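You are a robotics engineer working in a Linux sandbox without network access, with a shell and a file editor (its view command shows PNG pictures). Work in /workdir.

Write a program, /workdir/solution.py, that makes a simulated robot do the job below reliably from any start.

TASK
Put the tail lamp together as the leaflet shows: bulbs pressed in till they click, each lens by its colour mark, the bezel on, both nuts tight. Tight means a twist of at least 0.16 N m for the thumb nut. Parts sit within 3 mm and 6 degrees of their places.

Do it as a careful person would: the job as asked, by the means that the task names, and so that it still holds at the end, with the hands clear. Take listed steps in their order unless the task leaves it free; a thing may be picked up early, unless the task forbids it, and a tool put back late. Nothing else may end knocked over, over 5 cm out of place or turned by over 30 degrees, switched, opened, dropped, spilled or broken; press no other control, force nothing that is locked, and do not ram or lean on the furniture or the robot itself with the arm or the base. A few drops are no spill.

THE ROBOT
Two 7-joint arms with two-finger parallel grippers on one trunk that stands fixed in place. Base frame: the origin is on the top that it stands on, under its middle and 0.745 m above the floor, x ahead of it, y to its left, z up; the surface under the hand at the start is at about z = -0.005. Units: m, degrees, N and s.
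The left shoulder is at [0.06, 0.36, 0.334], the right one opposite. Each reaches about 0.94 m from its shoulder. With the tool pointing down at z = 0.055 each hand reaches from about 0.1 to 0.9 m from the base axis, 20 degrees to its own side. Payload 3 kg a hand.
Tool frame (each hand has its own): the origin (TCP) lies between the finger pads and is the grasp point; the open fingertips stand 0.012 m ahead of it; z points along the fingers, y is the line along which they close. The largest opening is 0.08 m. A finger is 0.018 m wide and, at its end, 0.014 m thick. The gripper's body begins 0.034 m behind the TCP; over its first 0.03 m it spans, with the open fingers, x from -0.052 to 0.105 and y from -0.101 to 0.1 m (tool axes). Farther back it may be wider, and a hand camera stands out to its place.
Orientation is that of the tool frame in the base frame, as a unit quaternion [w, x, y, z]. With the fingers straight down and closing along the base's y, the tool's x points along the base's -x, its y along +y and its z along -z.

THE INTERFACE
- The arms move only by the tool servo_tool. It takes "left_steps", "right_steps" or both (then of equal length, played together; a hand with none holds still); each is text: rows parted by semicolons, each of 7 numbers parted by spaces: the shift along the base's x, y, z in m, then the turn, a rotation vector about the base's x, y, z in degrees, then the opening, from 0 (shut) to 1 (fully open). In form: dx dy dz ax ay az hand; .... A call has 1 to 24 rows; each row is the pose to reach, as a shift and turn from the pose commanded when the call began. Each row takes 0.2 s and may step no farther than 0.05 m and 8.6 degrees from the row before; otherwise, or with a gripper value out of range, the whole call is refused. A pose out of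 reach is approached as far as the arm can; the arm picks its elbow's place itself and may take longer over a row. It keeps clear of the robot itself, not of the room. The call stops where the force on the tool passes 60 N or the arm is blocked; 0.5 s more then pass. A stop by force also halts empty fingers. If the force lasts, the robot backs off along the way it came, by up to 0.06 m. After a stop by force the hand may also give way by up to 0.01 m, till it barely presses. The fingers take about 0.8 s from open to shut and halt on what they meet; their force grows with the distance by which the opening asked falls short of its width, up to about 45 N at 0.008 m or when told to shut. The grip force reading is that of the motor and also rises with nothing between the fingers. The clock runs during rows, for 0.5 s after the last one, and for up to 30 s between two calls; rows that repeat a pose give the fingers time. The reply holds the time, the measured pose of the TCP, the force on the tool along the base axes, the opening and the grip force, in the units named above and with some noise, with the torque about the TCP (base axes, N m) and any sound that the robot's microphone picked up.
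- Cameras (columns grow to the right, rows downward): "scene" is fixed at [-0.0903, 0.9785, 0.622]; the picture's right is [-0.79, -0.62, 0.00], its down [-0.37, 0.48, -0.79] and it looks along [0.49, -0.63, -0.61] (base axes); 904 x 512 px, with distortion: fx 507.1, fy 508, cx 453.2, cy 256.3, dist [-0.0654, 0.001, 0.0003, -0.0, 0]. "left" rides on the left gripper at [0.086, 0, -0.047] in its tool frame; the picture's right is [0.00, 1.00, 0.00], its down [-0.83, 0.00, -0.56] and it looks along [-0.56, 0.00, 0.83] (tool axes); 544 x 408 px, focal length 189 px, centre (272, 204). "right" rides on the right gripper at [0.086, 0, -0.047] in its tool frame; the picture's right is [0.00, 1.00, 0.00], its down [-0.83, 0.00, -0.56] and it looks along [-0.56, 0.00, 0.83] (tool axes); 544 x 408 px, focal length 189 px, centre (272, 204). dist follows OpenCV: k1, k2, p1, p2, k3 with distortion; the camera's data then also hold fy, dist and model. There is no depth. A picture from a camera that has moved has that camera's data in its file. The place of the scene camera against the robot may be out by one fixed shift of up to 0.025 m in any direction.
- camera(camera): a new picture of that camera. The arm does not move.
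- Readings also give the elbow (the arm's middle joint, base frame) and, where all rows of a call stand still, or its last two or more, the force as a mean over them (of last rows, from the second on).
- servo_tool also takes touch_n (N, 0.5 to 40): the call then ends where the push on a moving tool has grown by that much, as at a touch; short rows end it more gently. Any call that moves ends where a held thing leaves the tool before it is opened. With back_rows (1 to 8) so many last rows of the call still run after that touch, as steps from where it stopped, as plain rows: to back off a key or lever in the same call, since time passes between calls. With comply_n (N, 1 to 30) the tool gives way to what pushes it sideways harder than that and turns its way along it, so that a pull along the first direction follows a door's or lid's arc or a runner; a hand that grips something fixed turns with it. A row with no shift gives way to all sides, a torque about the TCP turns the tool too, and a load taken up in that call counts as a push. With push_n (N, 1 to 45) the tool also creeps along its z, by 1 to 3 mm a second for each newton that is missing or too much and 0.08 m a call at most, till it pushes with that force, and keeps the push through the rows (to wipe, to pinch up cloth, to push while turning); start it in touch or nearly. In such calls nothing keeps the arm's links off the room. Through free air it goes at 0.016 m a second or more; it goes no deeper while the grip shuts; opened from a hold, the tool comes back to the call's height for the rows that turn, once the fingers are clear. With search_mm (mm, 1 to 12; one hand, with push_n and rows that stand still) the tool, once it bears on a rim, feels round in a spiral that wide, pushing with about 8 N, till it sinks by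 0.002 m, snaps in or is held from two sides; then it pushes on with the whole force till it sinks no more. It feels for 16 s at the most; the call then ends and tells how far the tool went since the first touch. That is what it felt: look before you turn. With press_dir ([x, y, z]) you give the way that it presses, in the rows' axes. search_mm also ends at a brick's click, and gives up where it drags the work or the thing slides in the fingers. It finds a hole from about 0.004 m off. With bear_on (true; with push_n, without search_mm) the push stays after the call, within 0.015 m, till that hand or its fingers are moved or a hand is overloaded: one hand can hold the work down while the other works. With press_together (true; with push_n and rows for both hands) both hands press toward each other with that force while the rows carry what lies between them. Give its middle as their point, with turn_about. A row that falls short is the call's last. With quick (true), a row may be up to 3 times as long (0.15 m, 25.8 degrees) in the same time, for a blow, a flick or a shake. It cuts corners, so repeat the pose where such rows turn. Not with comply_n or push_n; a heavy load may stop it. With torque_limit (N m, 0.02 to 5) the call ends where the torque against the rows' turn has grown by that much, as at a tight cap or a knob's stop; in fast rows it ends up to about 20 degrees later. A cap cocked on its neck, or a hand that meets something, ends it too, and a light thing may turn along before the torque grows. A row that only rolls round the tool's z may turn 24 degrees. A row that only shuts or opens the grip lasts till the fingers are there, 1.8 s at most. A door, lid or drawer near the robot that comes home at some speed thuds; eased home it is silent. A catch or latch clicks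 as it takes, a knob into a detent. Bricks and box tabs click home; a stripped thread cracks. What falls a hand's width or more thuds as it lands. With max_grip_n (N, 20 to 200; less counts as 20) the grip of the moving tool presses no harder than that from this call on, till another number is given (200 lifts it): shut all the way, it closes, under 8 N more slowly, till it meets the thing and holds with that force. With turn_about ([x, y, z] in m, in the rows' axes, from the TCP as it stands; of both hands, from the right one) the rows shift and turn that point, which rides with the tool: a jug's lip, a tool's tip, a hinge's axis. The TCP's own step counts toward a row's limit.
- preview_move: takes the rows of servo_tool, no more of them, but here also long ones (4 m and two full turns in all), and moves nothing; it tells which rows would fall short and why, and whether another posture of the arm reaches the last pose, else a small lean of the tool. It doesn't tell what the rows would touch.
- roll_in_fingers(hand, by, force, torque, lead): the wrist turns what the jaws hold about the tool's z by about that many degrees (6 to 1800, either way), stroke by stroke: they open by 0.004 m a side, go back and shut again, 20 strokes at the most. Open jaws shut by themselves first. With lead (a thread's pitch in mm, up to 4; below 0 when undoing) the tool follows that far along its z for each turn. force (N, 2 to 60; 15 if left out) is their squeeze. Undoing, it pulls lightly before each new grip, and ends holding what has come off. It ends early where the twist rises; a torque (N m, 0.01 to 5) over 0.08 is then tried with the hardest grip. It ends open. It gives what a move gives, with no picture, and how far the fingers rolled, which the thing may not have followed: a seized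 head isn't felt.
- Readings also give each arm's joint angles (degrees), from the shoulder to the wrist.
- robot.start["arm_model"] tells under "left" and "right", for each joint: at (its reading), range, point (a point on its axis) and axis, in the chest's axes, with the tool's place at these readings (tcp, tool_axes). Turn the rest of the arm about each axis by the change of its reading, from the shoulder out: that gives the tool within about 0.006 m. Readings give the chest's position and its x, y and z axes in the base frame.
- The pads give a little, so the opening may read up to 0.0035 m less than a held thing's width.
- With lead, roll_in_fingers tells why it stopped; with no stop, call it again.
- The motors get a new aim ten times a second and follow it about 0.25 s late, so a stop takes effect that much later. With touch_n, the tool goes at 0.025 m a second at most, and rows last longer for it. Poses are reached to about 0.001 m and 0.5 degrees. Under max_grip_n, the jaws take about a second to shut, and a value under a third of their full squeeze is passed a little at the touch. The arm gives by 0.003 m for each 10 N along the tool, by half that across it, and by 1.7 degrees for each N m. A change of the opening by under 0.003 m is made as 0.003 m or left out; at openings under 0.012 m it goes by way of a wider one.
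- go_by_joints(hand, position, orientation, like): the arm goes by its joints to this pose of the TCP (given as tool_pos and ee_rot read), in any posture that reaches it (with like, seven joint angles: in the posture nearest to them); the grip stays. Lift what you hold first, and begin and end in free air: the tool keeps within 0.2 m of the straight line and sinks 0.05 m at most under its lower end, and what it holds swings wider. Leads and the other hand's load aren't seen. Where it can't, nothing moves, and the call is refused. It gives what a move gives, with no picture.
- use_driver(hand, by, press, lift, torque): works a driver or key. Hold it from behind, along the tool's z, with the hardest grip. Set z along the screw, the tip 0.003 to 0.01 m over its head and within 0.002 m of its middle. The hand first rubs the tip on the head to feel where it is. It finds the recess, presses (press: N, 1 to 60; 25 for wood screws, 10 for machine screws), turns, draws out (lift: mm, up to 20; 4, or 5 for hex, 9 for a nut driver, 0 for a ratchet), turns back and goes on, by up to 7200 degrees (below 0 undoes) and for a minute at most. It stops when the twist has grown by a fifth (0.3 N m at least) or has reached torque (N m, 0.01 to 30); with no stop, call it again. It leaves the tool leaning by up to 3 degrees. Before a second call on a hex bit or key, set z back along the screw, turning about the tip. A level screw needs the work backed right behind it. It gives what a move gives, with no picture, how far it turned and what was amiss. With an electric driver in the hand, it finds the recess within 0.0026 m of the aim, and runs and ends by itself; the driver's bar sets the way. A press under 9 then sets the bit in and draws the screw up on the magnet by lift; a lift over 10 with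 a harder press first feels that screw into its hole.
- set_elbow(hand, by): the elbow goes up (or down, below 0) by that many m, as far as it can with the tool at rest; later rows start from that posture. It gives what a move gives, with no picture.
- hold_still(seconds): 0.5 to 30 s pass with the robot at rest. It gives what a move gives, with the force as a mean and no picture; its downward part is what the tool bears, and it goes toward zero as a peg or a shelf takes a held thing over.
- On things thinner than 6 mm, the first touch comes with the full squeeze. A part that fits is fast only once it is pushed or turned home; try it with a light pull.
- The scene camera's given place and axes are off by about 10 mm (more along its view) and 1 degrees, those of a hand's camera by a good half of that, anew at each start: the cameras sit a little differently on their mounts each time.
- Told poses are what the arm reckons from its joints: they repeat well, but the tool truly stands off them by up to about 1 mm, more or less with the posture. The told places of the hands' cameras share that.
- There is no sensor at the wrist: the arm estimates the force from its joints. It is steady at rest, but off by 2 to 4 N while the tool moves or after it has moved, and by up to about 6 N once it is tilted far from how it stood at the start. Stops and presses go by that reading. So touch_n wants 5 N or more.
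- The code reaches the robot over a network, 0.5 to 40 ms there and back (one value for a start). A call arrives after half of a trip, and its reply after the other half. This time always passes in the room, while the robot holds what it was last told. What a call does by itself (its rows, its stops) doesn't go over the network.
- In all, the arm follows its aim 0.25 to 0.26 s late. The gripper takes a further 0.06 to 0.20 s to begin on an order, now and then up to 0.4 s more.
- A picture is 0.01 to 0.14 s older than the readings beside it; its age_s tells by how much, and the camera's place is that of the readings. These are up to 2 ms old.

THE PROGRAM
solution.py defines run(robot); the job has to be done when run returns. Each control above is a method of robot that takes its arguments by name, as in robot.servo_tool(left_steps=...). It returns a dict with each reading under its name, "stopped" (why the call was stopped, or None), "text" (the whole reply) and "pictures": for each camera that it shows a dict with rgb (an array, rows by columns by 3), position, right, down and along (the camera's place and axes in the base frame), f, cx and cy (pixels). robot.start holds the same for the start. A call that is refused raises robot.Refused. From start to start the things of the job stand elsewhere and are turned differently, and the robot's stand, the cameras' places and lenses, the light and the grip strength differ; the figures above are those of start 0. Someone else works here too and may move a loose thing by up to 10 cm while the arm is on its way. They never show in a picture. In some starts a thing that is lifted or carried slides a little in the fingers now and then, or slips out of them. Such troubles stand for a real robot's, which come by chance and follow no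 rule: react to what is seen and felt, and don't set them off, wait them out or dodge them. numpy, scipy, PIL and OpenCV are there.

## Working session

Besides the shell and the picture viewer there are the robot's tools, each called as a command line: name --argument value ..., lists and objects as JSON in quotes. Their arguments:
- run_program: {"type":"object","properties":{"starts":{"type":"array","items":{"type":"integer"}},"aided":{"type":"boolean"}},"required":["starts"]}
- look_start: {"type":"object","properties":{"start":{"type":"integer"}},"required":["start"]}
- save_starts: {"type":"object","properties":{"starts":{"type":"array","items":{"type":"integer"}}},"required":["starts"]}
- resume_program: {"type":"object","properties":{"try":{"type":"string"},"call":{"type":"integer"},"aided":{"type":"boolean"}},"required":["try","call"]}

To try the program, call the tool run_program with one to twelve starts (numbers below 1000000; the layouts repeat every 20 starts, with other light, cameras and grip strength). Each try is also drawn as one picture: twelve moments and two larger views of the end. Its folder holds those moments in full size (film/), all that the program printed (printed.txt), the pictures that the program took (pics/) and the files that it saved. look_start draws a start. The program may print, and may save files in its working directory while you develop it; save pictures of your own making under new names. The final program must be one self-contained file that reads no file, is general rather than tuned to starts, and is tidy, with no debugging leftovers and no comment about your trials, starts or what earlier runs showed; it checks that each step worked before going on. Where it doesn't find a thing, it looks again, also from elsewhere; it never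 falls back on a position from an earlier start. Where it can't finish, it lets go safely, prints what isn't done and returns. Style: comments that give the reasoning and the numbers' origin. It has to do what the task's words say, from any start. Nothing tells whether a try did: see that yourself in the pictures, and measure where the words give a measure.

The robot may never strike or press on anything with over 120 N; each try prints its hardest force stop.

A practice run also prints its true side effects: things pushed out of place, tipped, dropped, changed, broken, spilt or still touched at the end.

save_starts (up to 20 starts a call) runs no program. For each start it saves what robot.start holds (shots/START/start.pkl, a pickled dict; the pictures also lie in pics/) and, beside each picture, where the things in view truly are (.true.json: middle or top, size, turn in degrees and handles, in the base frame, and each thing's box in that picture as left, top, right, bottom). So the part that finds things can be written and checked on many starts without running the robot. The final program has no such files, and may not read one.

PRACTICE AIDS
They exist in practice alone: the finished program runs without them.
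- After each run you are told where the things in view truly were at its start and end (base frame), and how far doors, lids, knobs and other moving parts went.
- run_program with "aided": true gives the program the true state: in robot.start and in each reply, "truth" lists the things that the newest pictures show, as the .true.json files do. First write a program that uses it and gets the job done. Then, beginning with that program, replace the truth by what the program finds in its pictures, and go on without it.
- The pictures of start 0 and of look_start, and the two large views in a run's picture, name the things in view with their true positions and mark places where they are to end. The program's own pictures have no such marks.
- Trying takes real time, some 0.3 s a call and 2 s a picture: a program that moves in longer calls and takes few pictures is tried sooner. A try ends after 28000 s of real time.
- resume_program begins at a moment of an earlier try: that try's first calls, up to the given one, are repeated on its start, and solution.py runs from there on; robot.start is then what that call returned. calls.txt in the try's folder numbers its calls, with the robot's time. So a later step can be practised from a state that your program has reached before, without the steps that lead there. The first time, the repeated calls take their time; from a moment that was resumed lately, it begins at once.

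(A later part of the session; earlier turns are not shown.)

```bash
cd /workdir && ls runs | tail -5 && wc -l src/*.py && grep -v "^#\|sight\|marks" runs/017_start5/log.txt | tail -50 | cut -c1-220
```

```text
014_start108
014_start109
015_start5
016_start5
017_start5
  114 src/a_head.py
  138 src/b_parts.py
  156 src/c_view.py
   73 src/d_calib.py
   93 src/e_find.py
  167 src/f_arm.py
  140 src/g_bench.py
  304 src/h_job.py
 1185 total
    truth white lens [0.289, 0.119, 0.035] err [ 0.8 -0.7 -0.1] tilt 0 0.0 yaw 151.0 -134.5
== bezel
  follow 0.81 [ 0.7  0.1 -0.1]
  grasp 5.3 0.0 False [   0.529  -57.511 -124.304]
  follow 0.86 [-0.3  0.1 -0.3]
    truth chrome bezel [0.343, -0.086, 0.01] err [0.8 0.  0.3] tilt 0 0.3 yaw -2.0 -1.8
  held 0.82 [-0.2  0.3  6.2] [ 0.  -0.3]
    truth chrome bezel [0.328, 0.158, 0.108] err [0.9 0.1 0.6] tilt 0 0.2 yaw 45.0 45.4
  body 0.72 [-0.   0.2  0.1  0.1 -0.  -0.1]
    truth lamp body [0.328, 0.159, 0.014] err [ 1.  -0.5  0. ] tilt 0 0.1 yaw -135.0 -134.6
  held 0.87 [-0.4  0.4  6.2] [-0.  -0.4]
    truth chrome bezel [0.328, 0.158, 0.068] err [0.8 0.  0.4] tilt 0 0.3 yaw 45.0 45.4
  body 0.84 [-0.1 -0.2 -0.3 -0.   0.1  0.1]
    truth lamp body [0.328, 0.159, 0.014] err [ 0.9 -0.7 -0.3] tilt 0 0.1 yaw -135.0 -134.5
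  short 0.9 off [ 0.2 -0.6]
  short 0.9 off [ 0.2 -0.6]
  body 0.82 [ 0.5 -0.   0.4  0.1 -0.   0.1]
  mounted 0.48 [0.3 0.3 0.2]
    truth chrome bezel [0.328, 0.158, 0.018] err [1.4 0.3 0.1] tilt 0 0.2 yaw 46.0 -134.4
== thumb nut
  follow 0.67 [ 1.1  0.7 -0. ]
  grasp 6.6 0.0 False [  0.582 -63.246 -46.754]
  follow 0.75 [-0.5  0.4  0.1]
    truth thumb nut [0.321, -0.16, 0.008] err [0.6 0.6 0.8] tilt 0 0.0 yaw -92.0 4.2
  held 0.74 [ 0.4 -0.2  7.8] [-0.1  0.2]
    truth thumb nut [0.404, 0.235, 0.107] err [ 0.8  0.4 -0.2] tilt 0 0.2 yaw -117.0 -20.1
  body 0.88 [-0.5  0.  -0.6 -0.  -0.1 -0.1]
    truth lamp body [0.328, 0.159, 0.014] err [ 0.9 -0.7 -0.6] tilt 0 0.1 yaw -135.0 -134.5
  held 0.77 [ 0.7 -0.1  7.5] [-0.1  0.2]
    truth thumb nut [0.404, 0.235, 0.048] err [1.1 0.4 0.7] tilt 0 0.2 yaw -117.0 -20.6
  body 0.71 [-0.7 -0.6  0.1 -0.   0.   0. ]
    truth lamp body [0.328, 0.159, 0.014] err [ 0.2 -1.2 -0.5] tilt 0 0.1 yaw -135.0 -134.5
  short 11.7 off [0.3 0.2]
  short 11.7 off [0.5 0.1]
  body 0.74 [ 0.6  1.1  0.  -0.   0.1  0.3]
  mounted 0.73 [0.1 0.3 0. ]
    truth thumb nut [0.403, 0.237, 0.031] err [ 1.2 -0.8 -0.5] tilt 0 0.1 yaw -129.0 -134.2
== thumb nut
  follow 0.8 [-0.1  1.  -0. ]
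  grasp 6.6 0.0 False [  0.32   17.751 -47.751]
  follow 0.79 [-1.1  0.4 -0.1]
    truth thumb nut [0.364, 0.457, 0.008] err [-0.4  0.9  0.6] tilt 0 0.0 yaw -96.0 -1.9
SETBACK the fingers met something beside the thumb nut
== thumb nut
SETBACK the lamp body is not to be seen
== thumb nut
SETBACK the lamp body is not to be seen
== thumb nut
SETBACK the lamp body is not to be seen
END gave up
```

```bash
cd /workdir && cat src/h_job.py
```

```text
# ---------------------------------------------------------------- the job

# Where the left hand looks from: azimuth and radius round its column, yaw and pitch.
STATIONS = [(60, 0.38, 0, 25), (25, 0.38, 0, 25), (-10, 0.35, 0, 30), (-45, 0.38, 0, 25), (-62, 0.58, 0, 25), (-50, 0.35, 80, 0)]
# For each part: the height of its origin when it is mounted, how far above that it is clear of the lamp,
# and how far above it may stand once it has found its seat, before it is pressed or screwed home.
SEATS = {BULB: (0.044, 0.02, 0.005), **dict.fromkeys(LENSES, (0.04, 0.047, 0.004)),
         BEZEL: (0.023, 0.05, 0.003), NUT: (0.036, 0.018, 0.008)}
TRIES = 8


def seat(kind, x=0.0):
    return Thing(kind, Pose([x, 0, SEATS[kind][0]]))


@dataclass
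class Grasp:
    pose: Pose
    width: float
    cost: float = 0.0      # as a loss of clearance
    makeshift: bool = False  # good only for moving the thing into the open
    opening: float = 0.0
    merit: float = 0.0


def grasps_for(thing):
    kind, top = thing.kind, thing.pose.p + thing.kind.hold * UP
    if not kind.is_round:
        return [Grasp(pointing_down(top, heading(thing.pose.R[:, 0]) + yaw), kind.width) for yaw in (0, 180)]
    if not 45 < thing.tilt < 135:
        return [Grasp(pointing_down(top, yaw), kind.width) for yaw in range(0, 360, 10)]
    foot = heading(-thing.pose.axis)
    along = turn(UP, foot) @ X
    return ([Grasp(pointing_down(top - back * along, foot + skew), kind.width, abs(skew) / 8000 + back / 3)
             for skew in range(-20, 21, 5) for back in (0, 0.002, 0.004)]
            + [Grasp(pointing_down(top + up * UP, foot + way + skew), kind.width, 0.005 + up / 6, True)
               for way in (0, 180) for skew in range(-40, 41, 10) for up in (0, 0.0065)]
            + [Grasp(pointing_down(top + 0.008 * along, foot + way), 0.04, 0.005, True) for way in (-90, 90)])


class Fitter:
    def __init__(self, robot):
        readings = dict(robot.start)
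        self.left, self.right = Arm(robot, "left", readings), Arm(robot, "right", readings)
        self.bench = None
        self.held = None  # the part in the left hand; its pose counts from the tool

    # ---- looking round

    def tour(self, offset=0):
        arm = self.left
        arm.unfold()
        views = []
        for azimuth, radius, yaw, pitch in STATIONS:
            arm.swing(pointing_down(arm.column + turn(UP, azimuth + offset) @ [radius, 0, 0.24], azimuth + yaw, pitch))
            views.append(arm.look().without([self.held.carried_by(arm.pose)] if self.held else []))
        return views

    def get_ready(self):
        for arm in (self.right, self.left):
            arm.slide(arm.aim.at_height(max(arm.aim.p[2], 0.32)))
        self.right.park()
        views = self.tour()
        self.left.cast = colour_cast(views)
        for view in views:
            view.rgb /= self.left.cast
        self.left.correction, table = calibrate(views)
        for view in views:
            view.correct(self.left.correction)
        self.bench = Bench(table, views)

    def survey(self, offset=0):
        views = self.bench.unmasked(self.tour(offset))
        self.bench.find_body(views)
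        self.bench.take_stock(views, self.held)

    # ---- picking up

    def plan_grasp(self, thing):
        arm, obstacles = self.left, self.bench.obstacles(but=thing)
        obstacles = obstacles[flat_distance(obstacles, thing.pose.p) < 0.2]
        options = []
        for grasp, spare in itertools.product(grasps_for(thing), (0.016, 0.007)):
            if arm.can_reach(grasp.pose):
                room = min(clearance(grasp.pose, grasp.width + spare, obstacles), 0.005)
                strain = abs(arm.wrist_turn(grasp.pose, arm.fold_for(grasp.pose))) / 2e5
                merit = room + 5 * min(room - 0.001, 0) + spare / 10 - grasp.cost - strain
                options.append(replace(grasp, opening=grasp.width + spare, merit=merit))
        if not options:
            raise Setback(f"the {thing.kind.name} is out of reach")
        return max(options, key=lambda option: option.merit)

    def take_hold(self, thing):
        arm, name = self.left, thing.kind.name
        arm.travel(self.plan_grasp(thing).pose)
        self.bench.follow(thing, arm.look())
        grasp = self.plan_grasp(thing)
        print('  grasp', round(grasp.merit * 1e3, 1), round(grasp.cost * 1e3, 1), grasp.makeshift, np.round(arm.bearings(grasp.pose), 3))  # dbg
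        arm.travel(grasp.pose)
        arm.grip(grasp.opening)
        if arm.lower(thing.points[:, 2].max() + 0.02):
            raise Setback(f"something is in the way to the {name}")
        before = thing.pose.p
        self.bench.follow(thing, arm.look())
        truth(thing)  # dbg
        goal = grasp.pose.shifted(thing.pose.p - before)
        arm.reach(goal.at_height(arm.aim.p[2]))
        if arm.lower(goal.p[2]) and arm.pose.p[2] > goal.p[2] + 0.002:
            raise Setback(f"the fingers met something beside the {name}")
        arm.grip(0, 30)
        if abs(arm.gap - grasp.width) > 0.004:
            arm.grip(grasp.opening)
            raise Setback(f"the fingers missed the {name}")
        return grasp

    def fetch(self, kind):
        things = [thing for thing in self.bench.loose if thing.kind is kind]
        if not things:
            raise Setback(f"no {kind.name} is to be seen")
        thing = max(things, key=lambda thing: self.plan_grasp(thing).merit)
        grasp = self.take_hold(thing)
        self.bench.loose.remove(thing)
        self.held = thing.carried_by(self.left.pose.inverse())
        self.left.rise()
        self.feel_grip()
        if grasp.makeshift:
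            self.put_down()
            raise Setback(f"the {kind.name} had to be moved into the open")
        self.held.pose.p[1] = 0
        if thing.tilt > 45:
            self.stand_up()

    def put_down(self):
        arm, spot = self.left, self.bench.open_spot()
        arm.travel(pointing_down(spot, heading(spot - COLUMN) - 90))
        arm.lower(self.bench.table)
        self.let_go()

    def let_go(self):
        self.left.grip(self.left.gap + 0.01)
        self.held = None
        self.left.rise()

    def feel_grip(self):
        if self.left.gap < self.held.kind.width / 2:
            name, self.held = self.held.kind.name, None
            raise Setback(f"the {name} has slipped out of the fingers")

    def see_grip(self):
        view = self.left.look()
        self.feel_grip()
        part = self.held.carried_by(view.tool)
        pose, support = fit(part.kind, part.pose, [view], play(0.001, 0.002, 6 if part.kind is BULB else 0.5, 1))
        self.held.pose = view.tool.inverse() * pose
        print('  held', round(support, 2), (self.held.pose.p * 1e3).round(1), np.degrees(self.held.pose.axis[:2]).round(1))  # dbg
        truth(Thing(part.kind, pose))  # dbg
        return view.without([self.held.carried_by(view.tool)])

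    def stand_up(self):
        left, right = self.left, self.right
        middle, down = np.array([0.36, 0.05, 0.24]), turn(X, 12) @ -Y
        left.unfold()
        left.swing(pointing_down(middle - pointing_down((0, 0, 0), -90)(self.held.pose.p), -90))
        for _ in range(3):
            self.feel_grip()
            skew = -(left.aim * self.held.pose).axis[0]
            vice = Pose(middle + 0.027 * down + 0.022 * skew * X, np.c_[-X, np.cross(down, X), -down])
            right.grip(0.032)
            if right.aim.axis[2] < 0:
                right.swing(vice.shifted(0.06 * down), posture=[26, 21, -5, 153, 113, 101, -84])
            right.reach(vice, step=0.005, touch_n=8)
            right.grip(0, 25)
            right.look()  # dbg
            left.grip(0.036)
            square = pointing_down(middle - 0.004 * down, -90, -78)
            left.reach(square)
            left.reach(square * Pose(R=turn(X, -np.degrees(np.arcsin(skew)))))
            left.grip(0, 30)
            right.grip(0.032)
            right.reach(vice.shifted(0.06 * down), step=0.01)
            self.held.pose = Pose([0, 0, 0.004], turn(Y, 180))
            right.park()
            self.see_grip()
            if self.held.tilt > 174:
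                break
        left.swing(left.gate(-45, -45, 0).at_height(0.18))

    # ---- mounting

    def make_room(self):
        arm, bench = self.left, self.bench
        goal = bench.roomy_place()
        if not np.allclose(bench.body.twist_to(goal), 0):
            print('  move body', bench.body.twist_to(goal))  # dbg
            body = Thing(BODY, bench.body)
            self.take_hold(body)
            carried = arm.aim.inverse() * body.pose
            height = arm.aim.p[2]
            arm.reach(arm.aim.at_height(height + 0.01), step=0.004)
            arm.reach((goal * carried.inverse()).at_height(height + 0.01), step=0.008, spin=4)
            arm.reach(arm.aim.at_height(height), step=0.003)
            self.let_go()
            bench.body = goal
            bench.follow_body([arm.look()])

    def tool_over(self, place, yaw):
        tool = pointing_down((0, 0, 0), heading(self.bench.body.R[:, 0]) + yaw)
        part = tool * self.held.pose
        skew = 0 if self.held.kind.is_round else wrap(2 * (heading(self.bench.body.R[:, 0]) - heading(part.R[:, 0]))) / 2
        tool = tool.moved(np.r_[0, 0, 0, np.degrees(np.cross(part.axis, UP)) + skew * UP])
        return tool.shifted(self.bench.body(place.pose.p) - tool(self.held.pose.p))

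    def line_up(self, place):
        arm, bench = self.left, self.bench

        def strain(yaw):
            tool = self.tool_over(place, yaw)
            return abs(arm.wrist_turn(tool, arm.fold_for(tool)))
        yaw = min((0, 180), key=strain)
        arm.travel(self.tool_over(place, yaw))
        for _ in range(2):
            bench.follow_body([self.see_grip()])
            truth(Thing(BODY, bench.body))  # dbg
            goal = self.tool_over(place, yaw)
            arm.reach(goal.shifted(SEATS[place.kind][1] * UP), step=0.01)
        return goal

    def insert(self, place):
        arm, goal = self.left, self.line_up(place)
        arm.sounds = ""
        arm.lower(goal.p[2] - 0.004)
        for help_in in ({}, {"search_mm": 4}):
            print('  short', round((arm.pose.p[2] - goal.p[2]) * 1e3, 1), 'off', ((arm.pose.p - goal.p)[:2] * 1e3).round(1))  # dbg
            if arm.pose.p[2] > goal.p[2] + SEATS[place.kind][2]:
                arm.slide(arm.aim, rest=7, push_n=10, **help_in)
        if arm.pose.p[2] > goal.p[2] + SEATS[place.kind][2]:
            raise Setback(f"the {place.kind.name} did not find its seat")
        self.feel_grip()
        return goal

    def mount(self, place):
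        arm, kind = self.left, place.kind
        goal = self.insert(place)
        if kind is BULB:
            for push in (20, 30, 42):
                if not arm.sounds:
                    arm.slide(arm.aim, rest=7, push_n=push)
        if kind is NUT:
            self.screw_down(goal)
        self.let_go()
        self.bench.mounted.append(place)
        view = arm.look()
        self.bench.follow_body([view])
        pose, support = fit(kind.outline, self.bench.body * place.pose, [view], play(0.002, 0.0003, 0.2, 1))
        print('  mounted', round(support, 2), ((self.bench.body.local(pose.p) - place.pose.p) * 1e3).round(1))  # dbg
        truth(place.carried_by(self.bench.body))  # dbg

    def screw_down(self, goal):
        arm = self.left
        goal, z = Pose([*arm.aim.p[:2], goal.p[2]], goal.R), arm.aim.p[2]
        stops = 0
        for _ in range(36):
            z = max(z - 0.001 * 96 / 360, goal.p[2])
            stops += not arm.slide(goal.at_height(z).moved(np.r_[0, 0, 0, 0, 0, -48]), spin=12, torque_limit=0.25)
            if stops == 2:
                break
            arm.grip(NUT.width + 0.008)
            arm.reach(goal.at_height(z).moved(np.r_[0, 0, 0, 0, 0, 48]), spin=20)
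            arm.grip(0)
            self.feel_grip()

    def fit_part(self, place):
        for attempt in range(TRIES):
            try:
                print('==', place.kind.name)  # dbg
                if attempt:
                    self.right.park()
                    self.survey()
                if not self.held:
                    self.make_room()
                    self.fetch(place.kind)
                self.mount(place)
                return
            except Setback as why:
                print("SETBACK", why)
                if attempt == 3 or self.right.aim.axis[2] > 0: break  # dbg
        raise Setback('gave up')

    def work(self):
        self.get_ready()
        places = ([seat(BULB, x) for x in SOCKETS] + [seat(kind, x) for kind, x in zip(self.bench.lens_order, SOCKETS)]
                  + [seat(BEZEL)] + [seat(NUT, x) for x in STUDS])
        for place in places:
            self.fit_part(place)
        self.left.park()


def run(robot):
    try:
        Fitter(robot).work()
    except Setback as why:
        print("END", why)
```

```bash
cd /workdir && cat src/a_head.py src/b_parts.py
```

```text
"""Assemble the tail lamp: bulbs, lenses, bezel, thumb nuts, in the leaflet's order.

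Everything is located with the hand cameras, which are calibrated first. The left
hand fits the parts; the right one holds a part that lay on its side while the left
takes it anew from the top. Lengths are in m, angles in degrees, in the base frame.
"""
import copy
import itertools
from dataclasses import dataclass, field, replace

import cv2
import numpy as np
from scipy import ndimage
from scipy.optimize import least_squares
from scipy.spatial import cKDTree
from scipy.spatial.transform import Rotation

X, Y, UP = np.eye(3)


class Setback(Exception):
    """A step did not work out; its caller may try again."""


# ---------------------------------------------------------------- geometry

def turn(axis, degrees):
    return Rotation.from_rotvec(np.multiply(axis, degrees), degrees=True).as_matrix()


def unit(v):
    return v / np.maximum(np.linalg.norm(v, axis=-1, keepdims=True), 1e-12)


def heading(v):
    return np.degrees(np.arctan2(v[1], v[0]))


def wrap(degrees):
    return (degrees + 180) % 360 - 180


def angle_between(a, b):
    return np.degrees(np.arccos(np.clip(unit(a) @ unit(b), -1, 1)))


def flat_distance(a, b):
    return np.linalg.norm(np.asarray(a)[..., :2] - np.asarray(b)[..., :2], axis=-1)


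class Pose:
    """A frame: origin p and axes R (columns). Calling it maps local points out."""

    def __init__(self, p=(0, 0, 0), R=np.eye(3)):
        self.p, self.R = np.array(p, float), np.array(R, float)

    def __call__(self, points):
        return np.asarray(points) @ self.R.T + self.p

    def __mul__(self, other):
        return Pose(self(other.p), self.R @ other.R)

    def inverse(self):
        return Pose(-self.p @ self.R, self.R.T)

    def local(self, points):
        return (np.asarray(points) - self.p) @ self.R

    def shifted(self, by):
        return Pose(self.p + by, self.R)

    def at_height(self, z):
        return Pose([*self.p[:2], z], self.R)

    def moved(self, twist):
        """Shifted by twist[:3] and turned about its origin by twist[3:] (degrees)."""
        return Pose(self.p + twist[:3], turn(twist[3:], 1) @ self.R)

    def twist_to(self, other):
        return np.r_[other.p - self.p, Rotation.from_matrix(other.R @ self.R.T).as_rotvec(degrees=True)]

    @property
    def axis(self):
        return self.R[:, 2]


def pointing_down(p, yaw, pitch=0):
    """A tool pose whose camera faces along the heading yaw; pitch tips its view downward."""
    return Pose(p, turn(UP, yaw) @ turn(Y, 180 + pitch))


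def circle(radius, z, x=0.0, count=48):
    a = np.arange(count) * 2 * np.pi / count
    return np.c_[x + radius * np.cos(a), radius * np.sin(a), np.full(count, z)]


def circle_edge(radius, z, x=0.0, count=32):
    """An edge is an array of rows: a point on it and its direction there."""
    points = circle(radius, z, x, count)
    return np.c_[points, unit(np.roll(points, -1, 0) - np.roll(points, 1, 0))]


def line_edge(a, b, count):
    a, b = np.array(a, float), np.array(b, float)
    share = (np.arange(count)[:, None] + 1) / (count + 1)
    return np.c_[a + share * (b - a), np.tile(unit(b - a), (count, 1))]


def frame_edge(half_x, half_y, z):
    """The sides of a level rectangle, with a point at each corner and about every 5 mm."""
    corners = np.array([[1, 1, 1], [-1, 1, 1], [-1, -1, 1], [1, -1, 1]]) * [half_x, half_y, z]
    points = np.vstack([np.linspace(a, b, int(np.linalg.norm(b - a) / 0.005), endpoint=False)
                        for a, b in zip(corners, np.roll(corners, -1, 0))])
    return np.c_[points, unit(np.roll(points, -1, 0) - points)]

# ---------------------------------------------------------------- the hand's shape (tool frame)

# A finger's tip and its slanting shank, generously, with y counted from the pad's face.
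FINGER = [np.array([[x, y, z] for x in (-0.011, 0.011) for y, z in outline]) for outline in (
    [(-0.0015, 0.014), (0.016, 0.014), (-0.0015, -0.009), (0.016, -0.009)],
    [(0.006, -0.005), (0.017, -0.004), (0.013, -0.036), (0.029, -0.026), (0.029, -0.036)])]
PALM_EDGE = np.array([0.03, 0, -0.032])


def clearance(tool, opening, points):
    """The least distance of these points from the hand, taken as boxes: fingertips, shanks, palm, camera."""
    boxes = np.array([[-10, 10, 15, 12], [-11, 11, 27, -8], [-33, 33, 101, -34], [-52, 105, 30, -34]]) / 1000
    boxes[:2, 2] += opening / 2
    back, front, side, bottom = boxes.T[..., None]
    x, y, z = tool.local(points).T
    beyond = np.array([np.maximum(back - x, x - front), abs(y) - side, z - bottom])
    return np.min(np.linalg.norm(np.maximum(beyond, 0), axis=0) + np.minimum(beyond.max(0), 0))


# The edges that the camera sees of the open hand's dark pads, eight points on each.
PAD_EDGES = np.vstack([line_edge(*np.multiply(ends, [1, side, 1]) / 1000, 8) for side in (-1, 1) for ends in (
    [(9.44, 41, 8.93), (9.44, 48.84, 8.93)], [(9.44, 48.84, 5), (9.44, 48.84, -4)],
    [(8.4, 48.84, -5.03), (-8.4, 48.84, -5.03)], [(-9.44, 48.84, -5.03), (-9.44, 41, -5.03)],
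    [(-9.44, 40.44, -4), (-9.44, 40.44, 1)])])


# ---------------------------------------------------------------- the things' shapes, measured in close-ups

def turned(*profile, x=0.0):
    """A convex solid of revolution from pairs of radius and height in mm."""
    return np.vstack([circle(radius / 1000, z / 1000, x) for radius, z in profile])


def block(half_x, half_y, bottom, top):
    return np.vstack([frame_edge(half_x, half_y, z)[:, :3] for z in (bottom, top)])


def paleness(rgb):
    """In ratios, so that a white part stands out from the tray in the shade too."""
    return np.log(rgb.min(-1) + 15)


def darkness(rgb):
    return -np.log(rgb[..., 1] + 15)


def paperiness(rgb):
    return np.clip(2.5 - 15 * np.ptp(rgb, axis=-1) / (rgb.max(-1) + 20), 0, 1) * np.clip(rgb.min(-1) / 60 - 1, 0, 1)


def hue_between(low, high):
    """Makes a measure of how strongly a colour has a hue in this range, where red is 0 and yellow 60."""
    def likeness(rgb):
        red, green, blue = np.moveaxis(rgb, -1, 0)
        hue = np.degrees(np.arctan2(np.sqrt(3) * (green - blue), 2 * red - green - blue))
        return np.clip(np.minimum(hue - low, high - hue) / 6 + 0.5, 0, 1) * np.ptp(rgb, axis=-1) / (rgb.max(-1) + 20)
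    return likeness


@dataclass(eq=False)
class Kind:
    """A kind of thing. Its z axis is up when it is mounted."""
    name: str
    likeness: object     # tells its colour from the ground's
    inside: np.ndarray   # seen from above: points that have that colour,
    outside: np.ndarray  # and points beside them that have not
    rests: list          # the ways it can lie: the tilt of its axis, its origin's height over the ground
    pieces: list         # convex solids, of which the later may hide the earlier
    edges: np.ndarray = field(default_factory=lambda: np.zeros((0, 6)))  # further edges on its faces
    width: float = 0.0   # between the pads
    hold: float = 0.0    # the TCP's height over its origin: the fingertips stay off what it stands on
    yaws: tuple = (0,)   # the turns in which to look for it

    @property
    def is_round(self):
        return len(self.yaws) == 1

    @property
    def outline(self):
        """What to fit on the table: a bulb's base mirrors the tray or is hidden, so it is left out."""
        return replace(self, pieces=self.pieces[1:]) if self is BULB else self

    @property
    def solids(self):
        """The room that it takes. Beads along its face stand for a shape that has no convex pieces."""
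        return self.pieces or [turned((4, -8), (4, 0))[::6] + point for point in self.inside]


SOCKETS, STUDS = (-0.056, 0.0, 0.056), (-0.108, 0.108)  # along the body and the bezel
MARKS = np.array([[x, -0.0395, 0.0085] for x in SOCKETS])
TRAY_FLOOR = 0.004

BULB = Kind("bulb", paleness, turned((1, 0), (5, 0), (9, 0)), turned((17, 0)), [(78, 0.0125), (0, 0.0285)],
            [turned((7.4, -28), (7.4, -11.8)),
             turned((7.4, -11.8), (11.6, -6.2), (12.4, -3.2), (12.4, 3.9), (10.2, 8.1), (4.3, 12.2))], width=0.0245, hold=0.004)
LENSES = [Kind(f"{colour} lens", likeness, turned((3, 8), (11, 8), (18, 8)), turned((31, 8)),
               [(0, 0.024), (95, 0.0238), (180, 0.024)],
               [turned((26.1, -24), (26.1, -22)), turned((23, -22), (23, 10.2), (19.1, 18.4), (9.7, 23.5))], width=0.046, hold=0.005)
          for colour, likeness in (("white", paleness), ("red", hue_between(-25, 13)), ("orange", hue_between(14, 48)))]
NUT = Kind("thumb nut", hue_between(29, 75), turned((5.5, 8), (8, 8)), turned((16, 8)),
           [(0, 0.009), (90, 0.0112), (180, 0.009)], [turned((7, -9), (7, -3)), turned((11.1, -3), (11.1, 9))],
           circle_edge(0.0029, 0.009, count=10), width=0.0226, hold=0.0075)

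BEZEL_RIM = np.vstack([circle_edge(0.0295, 0.004, x) for x in SOCKETS])
BEZEL_ENDS = np.vstack([circle_edge(0.011, 0.004, x, 16) for x in STUDS])
BEZEL = Kind("bezel", paleness,
             np.vstack([turned((26.5, 4), x=x) for x in SOCKETS]
                       + [circle(0.007, 0.004, share * x, 14) for x in STUDS for share in (0.84, 0.89, 1)]),
             np.vstack([turned((19, 4), (34, 4), x=x) for x in SOCKETS] + [turned((16, 4), x=x) for x in STUDS]),
             [(0, 0.011), (0, 0.004)], [],
             np.vstack([BEZEL_RIM[abs(BEZEL_RIM[:, 1]) > 0.013], BEZEL_ENDS[abs(BEZEL_ENDS[:, 0]) > 0.107]]
                       + [circle_edge(0.0235, 0.004, x) for x in SOCKETS]
                       + [circle_edge(0.0035, 0.004, x, 12) for x in STUDS]
                       + [line_edge((x, y, 0.004), (0.8 * x, y, 0.004), 6) for x in STUDS for y in (-0.011, 0.011)]),
             width=0.0585, hold=0.006, yaws=range(-90, 90, 3))
BODY = Kind("lamp body", darkness,
            frame_edge(0.12, 0.027, 0.012)[:, :3],
            np.vstack([block(0.137, 0.057, 0, 0.012)]
                      + [turned((13, 21), x=x) for x in SOCKETS] + [turned((5, 19), x=x) for x in STUDS]), [(0, 0)],
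            [block(0.1278, 0.0478, 0.002, 0.008), block(0.121, 0.0305, 0.01, 0.0157)]
            + [turned((18.6, 23.5), x=x) for x in SOCKETS]
            + [turned((8.2, 19.3), x=x) for x in STUDS] + [turned((2.8, 19), (2.8, 37.4), x=x) for x in STUDS],
            np.vstack([circle_edge(radius, z, x, 20) for x in SOCKETS for radius, z in ((0.0077, 0.028), (0.0165, 0.0232))]
                      + [line_edge(mark + (x, -0.005, 0), mark + (x, 0.005, 0), 8) for mark in MARKS for x in (-0.0142, 0.0142)]),
            width=0.0625, hold=0.0215, yaws=range(-90, 90, 3))
# An A3 sheet that leans back along its x axis; the origin is the middle of its foot.
LEAFLET = Kind("leaflet", paperiness, np.linspace([0.008, -0.205, 0], [0.008, 0.205, 0], 60),
               np.vstack([np.linspace([-0.008, -0.21, 0], [-0.008, 0.21, 0], 60)]
                         + [np.linspace([0.005, side * 0.218, 0], [0.005, side * 0.24, 0], 10) for side in (-1, 1)]),
               [(0, 0)], [np.vstack([np.linspace([0, y, 0.003], [0.14, y, 0.265], 25) for y in np.linspace(-0.21, 0.21, 29)])],
               yaws=range(-40, 40, 2))
# The trays' rims and the rings for the bulbs matter only because a finger could land on them.
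TRAYS = [Kind("tray", lambda rgb: 1.0 - is_mat(rgb), frame_edge(x - 0.006, y - 0.006, 0.01)[:, :3],
              frame_edge(x + 0.006, y + 0.006, 0.01)[:, :3], [(0, 0)], [block(x, y, 0.004, 0.014)],
              frame_edge(x - 0.004, y - 0.004, 0.014), yaws=range(-90, 90, 3)) for x, y in ((0.145, 0.135), (0.14, 0.085))]
RING = Kind("ring", paleness, turned((9.8, 0)), turned((15, 0), (4, 0)), [(0, 0.01)],
            [turned((11.8, 0))], circle_edge(0.008, 0, count=12))
```

```bash
cd /workdir && cat src/c_view.py src/d_calib.py src/e_find.py
```

```text
# ---------------------------------------------------------------- pictures

def sample(image, uv):
    """Interpolated pixel values at uv (any shape that ends in 2)."""
    flat = np.clip(uv.reshape(-1, 2), -1000, 2000).astype(np.float32)
    count = len(flat)
    flat = np.resize(flat, (count // 1024 + 1, 1024, 2))
    values = cv2.remap(image, flat, None, cv2.INTER_LINEAR, borderMode=cv2.BORDER_REPLICATE)
    return values.reshape(-1, *image.shape[2:])[:count].reshape(uv.shape[:-1] + image.shape[2:])


def is_mat(rgb):
    red, green, blue = np.moveaxis(rgb, -1, 0)
    return (green > 1.12 * red + 2) & (2 * green > 1.12 * (red + blue) + 4)


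class View:
    """A hand camera's picture with the camera's and the tool's pose."""

    def __init__(self, picture, tool, gap, correction, cast):
        self.rgb = cv2.GaussianBlur(np.float32(picture["rgb"] / cast), (0, 0), 0.7)
        self.told = Pose(picture["position"], np.c_[picture["right"], picture["down"], picture["along"]])
        self.focal = picture["f"]
        # The told centre counts from the picture's corner, indices from a pixel's middle.
        self.centre = np.array([picture["cx"], picture["cy"]]) - 0.5
        self.tool, self.gap = tool, gap
        self.correct(correction)

    def correct(self, correction):
        """Place the camera, and mask the picture's border and the hand itself."""
        self.camera = self.told * correction
        self.clear = np.zeros(self.rgb.shape[:2], np.uint8)
        self.clear[3:-3, 3:-3] = 1
        self.hide([self.tool((finger + Y * self.gap / 2) * [1, side, 1]) for side in (-1, 1) for finger in FINGER])
        self.clear[int(self.project(self.tool(PALM_EDGE))[1]):] = 0

    def hide(self, convex_pieces):
        for points in convex_pieces:
            ahead = points[self.camera.local(points)[:, 2] > 0.01]
            if len(ahead):
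                outline = cv2.convexHull(np.int32(self.project(ahead).round()))
                cv2.fillConvexPoly(self.clear, outline, 0)
                cv2.polylines(self.clear, [outline], True, 0, 3)

    def without(self, things):
        """The same view with these things masked."""
        view = copy.copy(self)
        view.clear = self.clear.copy()
        view.hide([thing.pose(solid) for thing in things for solid in thing.kind.solids])
        return view

    def project(self, points):
        local = self.camera.local(points)
        return local[..., :2] / np.maximum(local[..., 2:], 0.005) * self.focal + self.centre

    def shows(self, uv):
        return sample(self.clear, uv) > 0

    def on_level(self, uv, z):
        """Where the rays through these pixels meet the height z."""
        rays = np.c_[(uv - self.centre) / self.focal, np.ones(len(uv))] @ self.camera.R.T
        return self.camera.p + rays * ((z - self.camera.p[2]) / np.minimum(rays[:, 2:], -1e-3))

    def trace(self, pose, edge):
        """The rows of an edge that are in sight, with their pixels and their normals in the picture."""
        uv = self.project(pose(edge[:, :3]))
        along = unit(self.project(pose(edge[:, :3] + 1e-4 * edge[:, 3:])) - uv)
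        seen = self.shows(uv)
        return edge[seen], uv[seen], along[seen, ::-1] * [1, -1]


def colour_steps(image, uv, normals, reach):
    """Along each pixel's normal, every half pixel: the contrast of a step in colour there, and its exact offset."""
    steps = np.arange(-reach - 1, reach + 1.1, 0.5)
    lines = uv[:, None] + steps[:, None] * normals[:, None]
    along = normals[:, None, ::-1] * [1, -1]
    colours = sample(image, np.stack([lines - along, lines, lines + along])).mean(0)
    change = colours[:, 2:] - colours[:, :-2]
    # A change of hue counts threefold: shadows hardly make one.
    grey = change.mean(2, keepdims=True)
    slope = np.linalg.norm(grey + 3 * (change - grey), axis=2) / (colours.mean((1, 2))[:, None] + 40)
    before, middle, after = slope[:, :-2], slope[:, 1:-1], slope[:, 2:]
    to_crest = 0.25 * (after - before) / np.maximum(2 * middle - before - after, 1e-9)
    return middle * ((middle >= before) & (middle > after)), steps[2:-2] + np.clip(to_crest, -0.25, 0.25)


def clarity(contrast):
    """From 0 for the pictures' grain to 1 for a plain edge."""
    return np.clip(contrast / 0.08 - 0.25, 0, 1)


def find_edges(image, uv, normals, reach):
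    """For each pixel: how far along its normal the nearest clear step in colour lies, and its clarity."""
    contrasts, offsets = colour_steps(image, uv, normals, reach)
    best = np.arange(len(uv)), np.argmax(contrasts * np.exp(-(offsets / reach) ** 2), 1)
    return offsets[best], clarity(contrasts[best])


def visible_edges(kind, pose, view):
    """The shape's outlines as this view has them, and its further edges, less what it hides itself."""
    edges = [kind.edges]
    for piece in kind.pieces:
        uv = np.float32(view.project(pose(piece)))
        hull = cv2.convexHull(uv, returnPoints=False).ravel()
        loop = np.r_[hull, hull[0]]
        sides = np.diff(uv[loop], axis=0)
        outward = unit(sides)[:, ::-1] * [1, -1]
        limits = (uv[hull] * outward).sum(1) + 1
        edges[1:] = [edge[(view.project(pose(edge[:, :3])) @ outward.T > limits).any(1)] for edge in edges[1:]]
        run = np.r_[0, np.cumsum(np.linalg.norm(sides, axis=1))]
        stations = np.linspace(0, run[-1], int(np.clip(4 * np.sqrt(run[-1]), 12, 150)), endpoint=False)
        before, at, after = (np.transpose([np.interp((stations + ahead) % run[-1], run, c) for c in piece[loop].T])
                             for ahead in (-0.5, 0, 0.5))
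        edges.append(np.c_[at, unit(after - before)])
    return np.vstack(edges)


def probe(kind, pose, views, play, measure, reach):
    """Measure across the shape's edges in all views. First comes how far each part of the play moves each edge."""
    found = []
    for view in views:
        edge, uv, normals = view.trace(pose, visible_edges(kind, pose, view))
        if len(edge) > 5:
            slopes = [100 * ((view.project(pose.moved(nudge)(edge[:, :3])) - uv) * normals).sum(1)
                      for nudge in np.diag(play) / 100]
            found.append((np.transpose(slopes), *measure(view.rgb, uv, normals, reach)))
    return [np.concatenate(column) for column in zip(*found)] or (np.zeros((1, 6)), np.zeros(1), np.zeros(1))


SCATTER = np.random.default_rng(0).normal(size=(400, 6)) * np.linspace(0, 1, 400)[:, None] ** 0.25


def fit(kind, pose, views, play, reach=8):
    """Pull a shape onto the edges in the views; play says by how much each part of a twist may be off.

    Returns the pose and the share of the shape's edges that the pictures bear out.
    """
    first, step = pose, np.zeros(6)
    # A search over the whole play comes first, or the shape may lock on to a neighbouring edge.
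    slopes, contrasts, _ = probe(kind, pose, views, play, colour_steps, reach)
    if not slopes.any():
        return pose, 0.0
    rewards = np.pad(ndimage.gaussian_filter1d(clarity(contrasts), 2, mode="constant"), ((0, 0), (1, 1)))
    for spread in (0.8, 0.3, 0.1):
        trials = step + spread * SCATTER
        cells = np.int32(np.clip(2 * (trials @ slopes.T + reach) + 1.5, 0, 4 * reach + 2))
        step = trials[np.argmax(rewards[np.arange(len(slopes)), cells].mean(1) - 0.002 * (trials ** 2).sum(1))]
    for reach in (2, 1.5, 1.5):
        pose = pose.moved(step * play)
        slopes, offsets, strengths = probe(kind, pose, views, play, find_edges, reach)
        used, step = first.twist_to(pose) / play, np.zeros(6)
        for tolerance in (2, 1, 1):
            weights = strengths / (1 + ((offsets - slopes @ step) / tolerance) ** 2) ** 2
            step = np.linalg.solve(slopes.T * weights @ slopes + np.eye(6), slopes.T * weights @ offsets - used)
    return pose.moved(step * play), np.mean(strengths * np.exp(-(offsets - slopes @ step) ** 2))


# ---------------------------------------------------------------- calibration

GRID = 0.05  # the cutting mat's squares


def colour_cast(views):
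    """The camera's tint, read off the palest things in sight: the leaflet, the fingers."""
    pixels = np.vstack([view.rgb[::3, ::3].reshape(-1, 3) for view in views])
    pixels = pixels[pixels.max(1) < 245]
    palest = pixels[pixels.min(1) >= np.percentile(pixels.min(1), 93)]
    return np.median(palest / palest.mean(1, keepdims=True), 0)


def grid_pixels(view):
    """Pixels on the middle of the mat's pale lines, and the heading of the line at each."""
    mat = cv2.erode(is_mat(cv2.blur(view.rgb, (5, 5))) & view.clear, np.ones((9, 9)))
    grey = np.log(view.rgb.mean(2) + 10)
    du, dv, duu, duv, dvv = (ndimage.gaussian_filter(grey, 1.5, order)
                             for order in ((0, 1), (1, 0), (0, 2), (1, 1), (2, 0)))
    bend = np.maximum(np.hypot((duu - dvv) / 2, duv) - (duu + dvv) / 2, 1e-9)
    angle = np.arctan2(2 * duv, duu - dvv) / 2
    to_crest = (dv * np.cos(angle) - du * np.sin(angle)) / bend
    found = np.nonzero(mat & (bend > 0.003) & (abs(to_crest) < 0.5))
    along = np.c_[np.cos(angle[found]), np.sin(angle[found])]
    uv = np.transpose(found[::-1]) + along[:, ::-1] * [-1, 1] * to_crest[found][:, None]
    places = view.on_level(uv, 0)
    near = flat_distance(places, view.camera.p) < 0.35
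    return uv[near], heading((view.on_level(uv + along, 0) - places)[near].T)


def calibrate(views):
    """From views with the hand open: how the camera truly sits on its mount, and the table's height.

    The finger pads fix its place against the tool; the mat's grid fixes its tilt and the height.
    """
    mounts = [view.tool.inverse() * view.told for view in views]
    mount = mounts[0].moved(np.mean([mounts[0].twist_to(other) for other in mounts], 0))
    # In the mean picture the fingers stay sharp while the room behind them fades.
    hand = copy.copy(views[0])
    hand.rgb, hand.camera, hand.clear = np.mean([view.rgb for view in views], 0), mount, np.ones_like(hand.clear)
    _, _, normals = hand.trace(Pose(), PAD_EDGES)
    shifts = np.mgrid[-16:17, -16:17, -20:21:2].reshape(3, -1).T / 1000
    uv = hand.project(PAD_EDGES[:, :3] - (shifts @ mount.R.T)[:, None])
    grey = np.log(hand.rgb.mean(2) + 10)
    steps = sample(grey, uv + 1.5 * normals) - sample(grey, uv - 1.5 * normals)
    best = np.argmax(np.sqrt(abs(steps.reshape(len(uv), -1, 8).mean(2))).sum(1))
    pad_pixels = uv[best] + normals * find_edges(hand.rgb, uv[best], normals, 3)[0][:, None]

    lines = [grid_pixels(view) for view in views]
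    grid_yaw = np.angle(sum(np.exp(4j * np.radians(headings)).sum() for _, headings in lines), deg=True) / 4
    families = {quarter: [uv[abs(wrap(2 * (headings - grid_yaw - quarter))) < 20] for uv, headings in lines]
                for quarter in (0, 90)}

    def misfit(values):  # in pixels
        correction, (table, yaw, roll) = Pose().moved(values[:6]), values[6:]
        hand.camera = Pose(R=turn(UP, roll)) * mount * correction  # the last joint's reading is a little off
        errors = [2 * ((hand.project(PAD_EDGES[:, :3]) - pad_pixels) * normals).sum(1)] * 20  # they count most
        for view in views:
            view.camera = view.told * correction
        for quarter, family in families.items():
            places = np.vstack([view.on_level(pixels, table) for view, pixels in zip(views, family)])
            phases = np.exp(2j * np.pi / GRID * places @ turn(UP, yaw + quarter) @ Y)
            errors.append(np.angle(phases * phases.sum().conj()) * GRID / (2 * np.pi) * hand.focal / hand.told.p[2])
        return np.concatenate(errors)

    values = np.r_[shifts[best], 0, 0, 0, -0.005, grid_yaw, 0]
    for tolerance in (2, 0.3):
        values = least_squares(misfit, values, loss="cauchy", f_scale=tolerance, x_scale="jac", max_nfev=25).x
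    if np.median(abs(misfit(values))) > 0.8:
        raise Setback("the camera could not be calibrated")
    return Pose().moved(values[:6]), values[6]


# ---------------------------------------------------------------- finding things

CELL = 0.002
# The part of the table that the left hand can work on, as a map.
MAP = np.dstack(np.mgrid[0:0.72:CELL, -0.42:0.9:CELL])


def from_above(view, z, cells=MAP):
    """The view as a map of whatever lies at height z, and how steeply it sees each cell."""
    uv = view.project(np.dstack([cells, np.full(cells.shape[:2], z)]))
    steepness = np.cos(np.arctan2(flat_distance(cells, view.camera.p), view.camera.p[2] - z))
    return sample(view.rgb, uv), np.float32(steepness * view.shows(uv))


def likely_places(kind, views, table, count):
    """Where, and turned how, the map looks most like the kind does from above."""
    maps, steepness = zip(*(from_above(view, table + kind.rests[0][1] + kind.inside[0, 2] + 0.002) for view in views))
    weights = np.array(steepness) ** 10 + 1e-9
    likeness = cv2.GaussianBlur(np.float32(np.average(kind.likeness(np.array(maps)), 0, weights)), (0, 0), 1)
    half = int(np.linalg.norm(kind.outside, axis=1).max() / CELL) + 2
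    scores, yaws = np.zeros((2, *likeness.shape), np.float32)
    for yaw in kind.yaws:
        stencil = np.zeros((2 * half + 1, 2 * half + 1), np.float32)
        for points, sign in ((kind.inside, 1), (kind.outside, -1)):
            np.add.at(stencil, tuple(np.int32((turn(UP, yaw) @ points.T)[:2] / CELL + half + 0.5)), sign / len(points))
        score = cv2.filter2D(likeness, -1, stencil) * (np.max(steepness, 0) > 0.6)
        scores, yaws = np.maximum(score, scores), np.where(score > scores, yaw, yaws)
    peaks = np.nonzero((scores == ndimage.maximum_filter(scores, 15)) & (scores > 0.12))
    return [(MAP[peaks][i], yaws[peaks][i], scores[peaks][i]) for i in np.argsort(-scores[peaks])[:count]]


def best_views(views, point, count=3):
    showing = [view for view in views if view.shows(view.project(point))]
    return sorted(showing, key=lambda view: np.linalg.norm(view.camera.p - point))[:count]


def play(across, up, tilt, yaw):
    return np.array([across, across, up, tilt, tilt, yaw])


def with_base_found(bulb, views, within):
    """Turn a lying bulb so that its base covers the bright, yellowish streak beside the ball.

    The base mirrors the tray at its outline, so edges tell little about it.
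    """
    poses = [bulb.moved(np.r_[0, 0, 0, 0, 0, yaw]) for yaw in range(-within, within, 3)]
    points = np.array([[(0, y, -z) for z in (16, 19, 22, 25)] for y in (-11, 11, -5, -2.5, 0, 2.5, 5)]) / 1000
    streak = 0
    for view in views:
        uv = view.project(np.array([pose(points) for pose in poses]))
        logs = np.log(sample(view.rgb, uv) + 15)
        tone = 4 * logs[..., 0] - 3 * logs[..., 2]
        rays = unit(np.array([pose(points[4]) for pose in poses]) - view.camera.p)
        past_ball = np.linalg.norm(np.cross(rays, bulb.p - view.camera.p), axis=-1) > 0.0135
        streak = streak + (tone[:, 2:].mean(1) - tone[:, :2].mean(1)) * past_ball * view.shows(uv[:, 4])
    return poses[np.argmax(streak.mean(1) + streak.min(1))]


def stands_out(kind, pose, views):
    """The share of its surroundings that a thing at this pose beats in its own colour."""
    shares = []
    for view in views:
        rim = visible_edges(kind, pose, view)[len(kind.edges):, :3]
        outside = rim + 0.005 * unit(rim) if kind.is_round else kind.outside
        within, beside = (kind.likeness(sample(view.rgb, view.project(pose(points)))) for points in (kind.inside, outside))
        shares.append(np.mean(np.percentile(within, 30) > beside + 0.15))
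    return np.mean(sorted(shares)[-2:]) if shares else 0.0


def refit(kind, pose, views, slack):
    """Fit a thing that is about at this pose; tell how well the views bear it out (0 to 1)."""
    pose, support = fit(kind.outline, pose, views, slack)
    return pose, support * stands_out(kind, pose, views)


def pose_at(kind, place, yaw, views, ground):
    """The way of lying at this place that the views bear out best, and how well."""
    trials = []
    for rank, (tilt, height) in enumerate(kind.rests):
        point = np.r_[place, ground + height]
        near = best_views(views, point)
        for way in range(0, 360, 45) if tilt % 180 and kind is not BULB else [yaw]:
            pose, score = refit(kind, Pose(point, turn(UP, way) @ turn(Y, tilt)), near,
                                play(0.004, 0.003, 0.3, 20 if kind.is_round else 2))
            trials.append((score - 0.02 * rank - 15 * max(abs(pose.p[2] - point[2]) - 0.002, 0), pose, point, near))
    score, pose, point, near = max(trials, key=lambda trial: trial[0])
    if abs(pose.p[2] - point[2]) < 0.003:  # the ground tells its height better than distant views do
        pose = fit(kind.outline, pose.at_height(point[2]), near, play(0.002, 0.0001, 0.1, 1))[0]
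    if kind is BULB and near and pose.axis[2] < 0.9:
        pose = with_base_found(pose, near, 180)
    return pose, score
```

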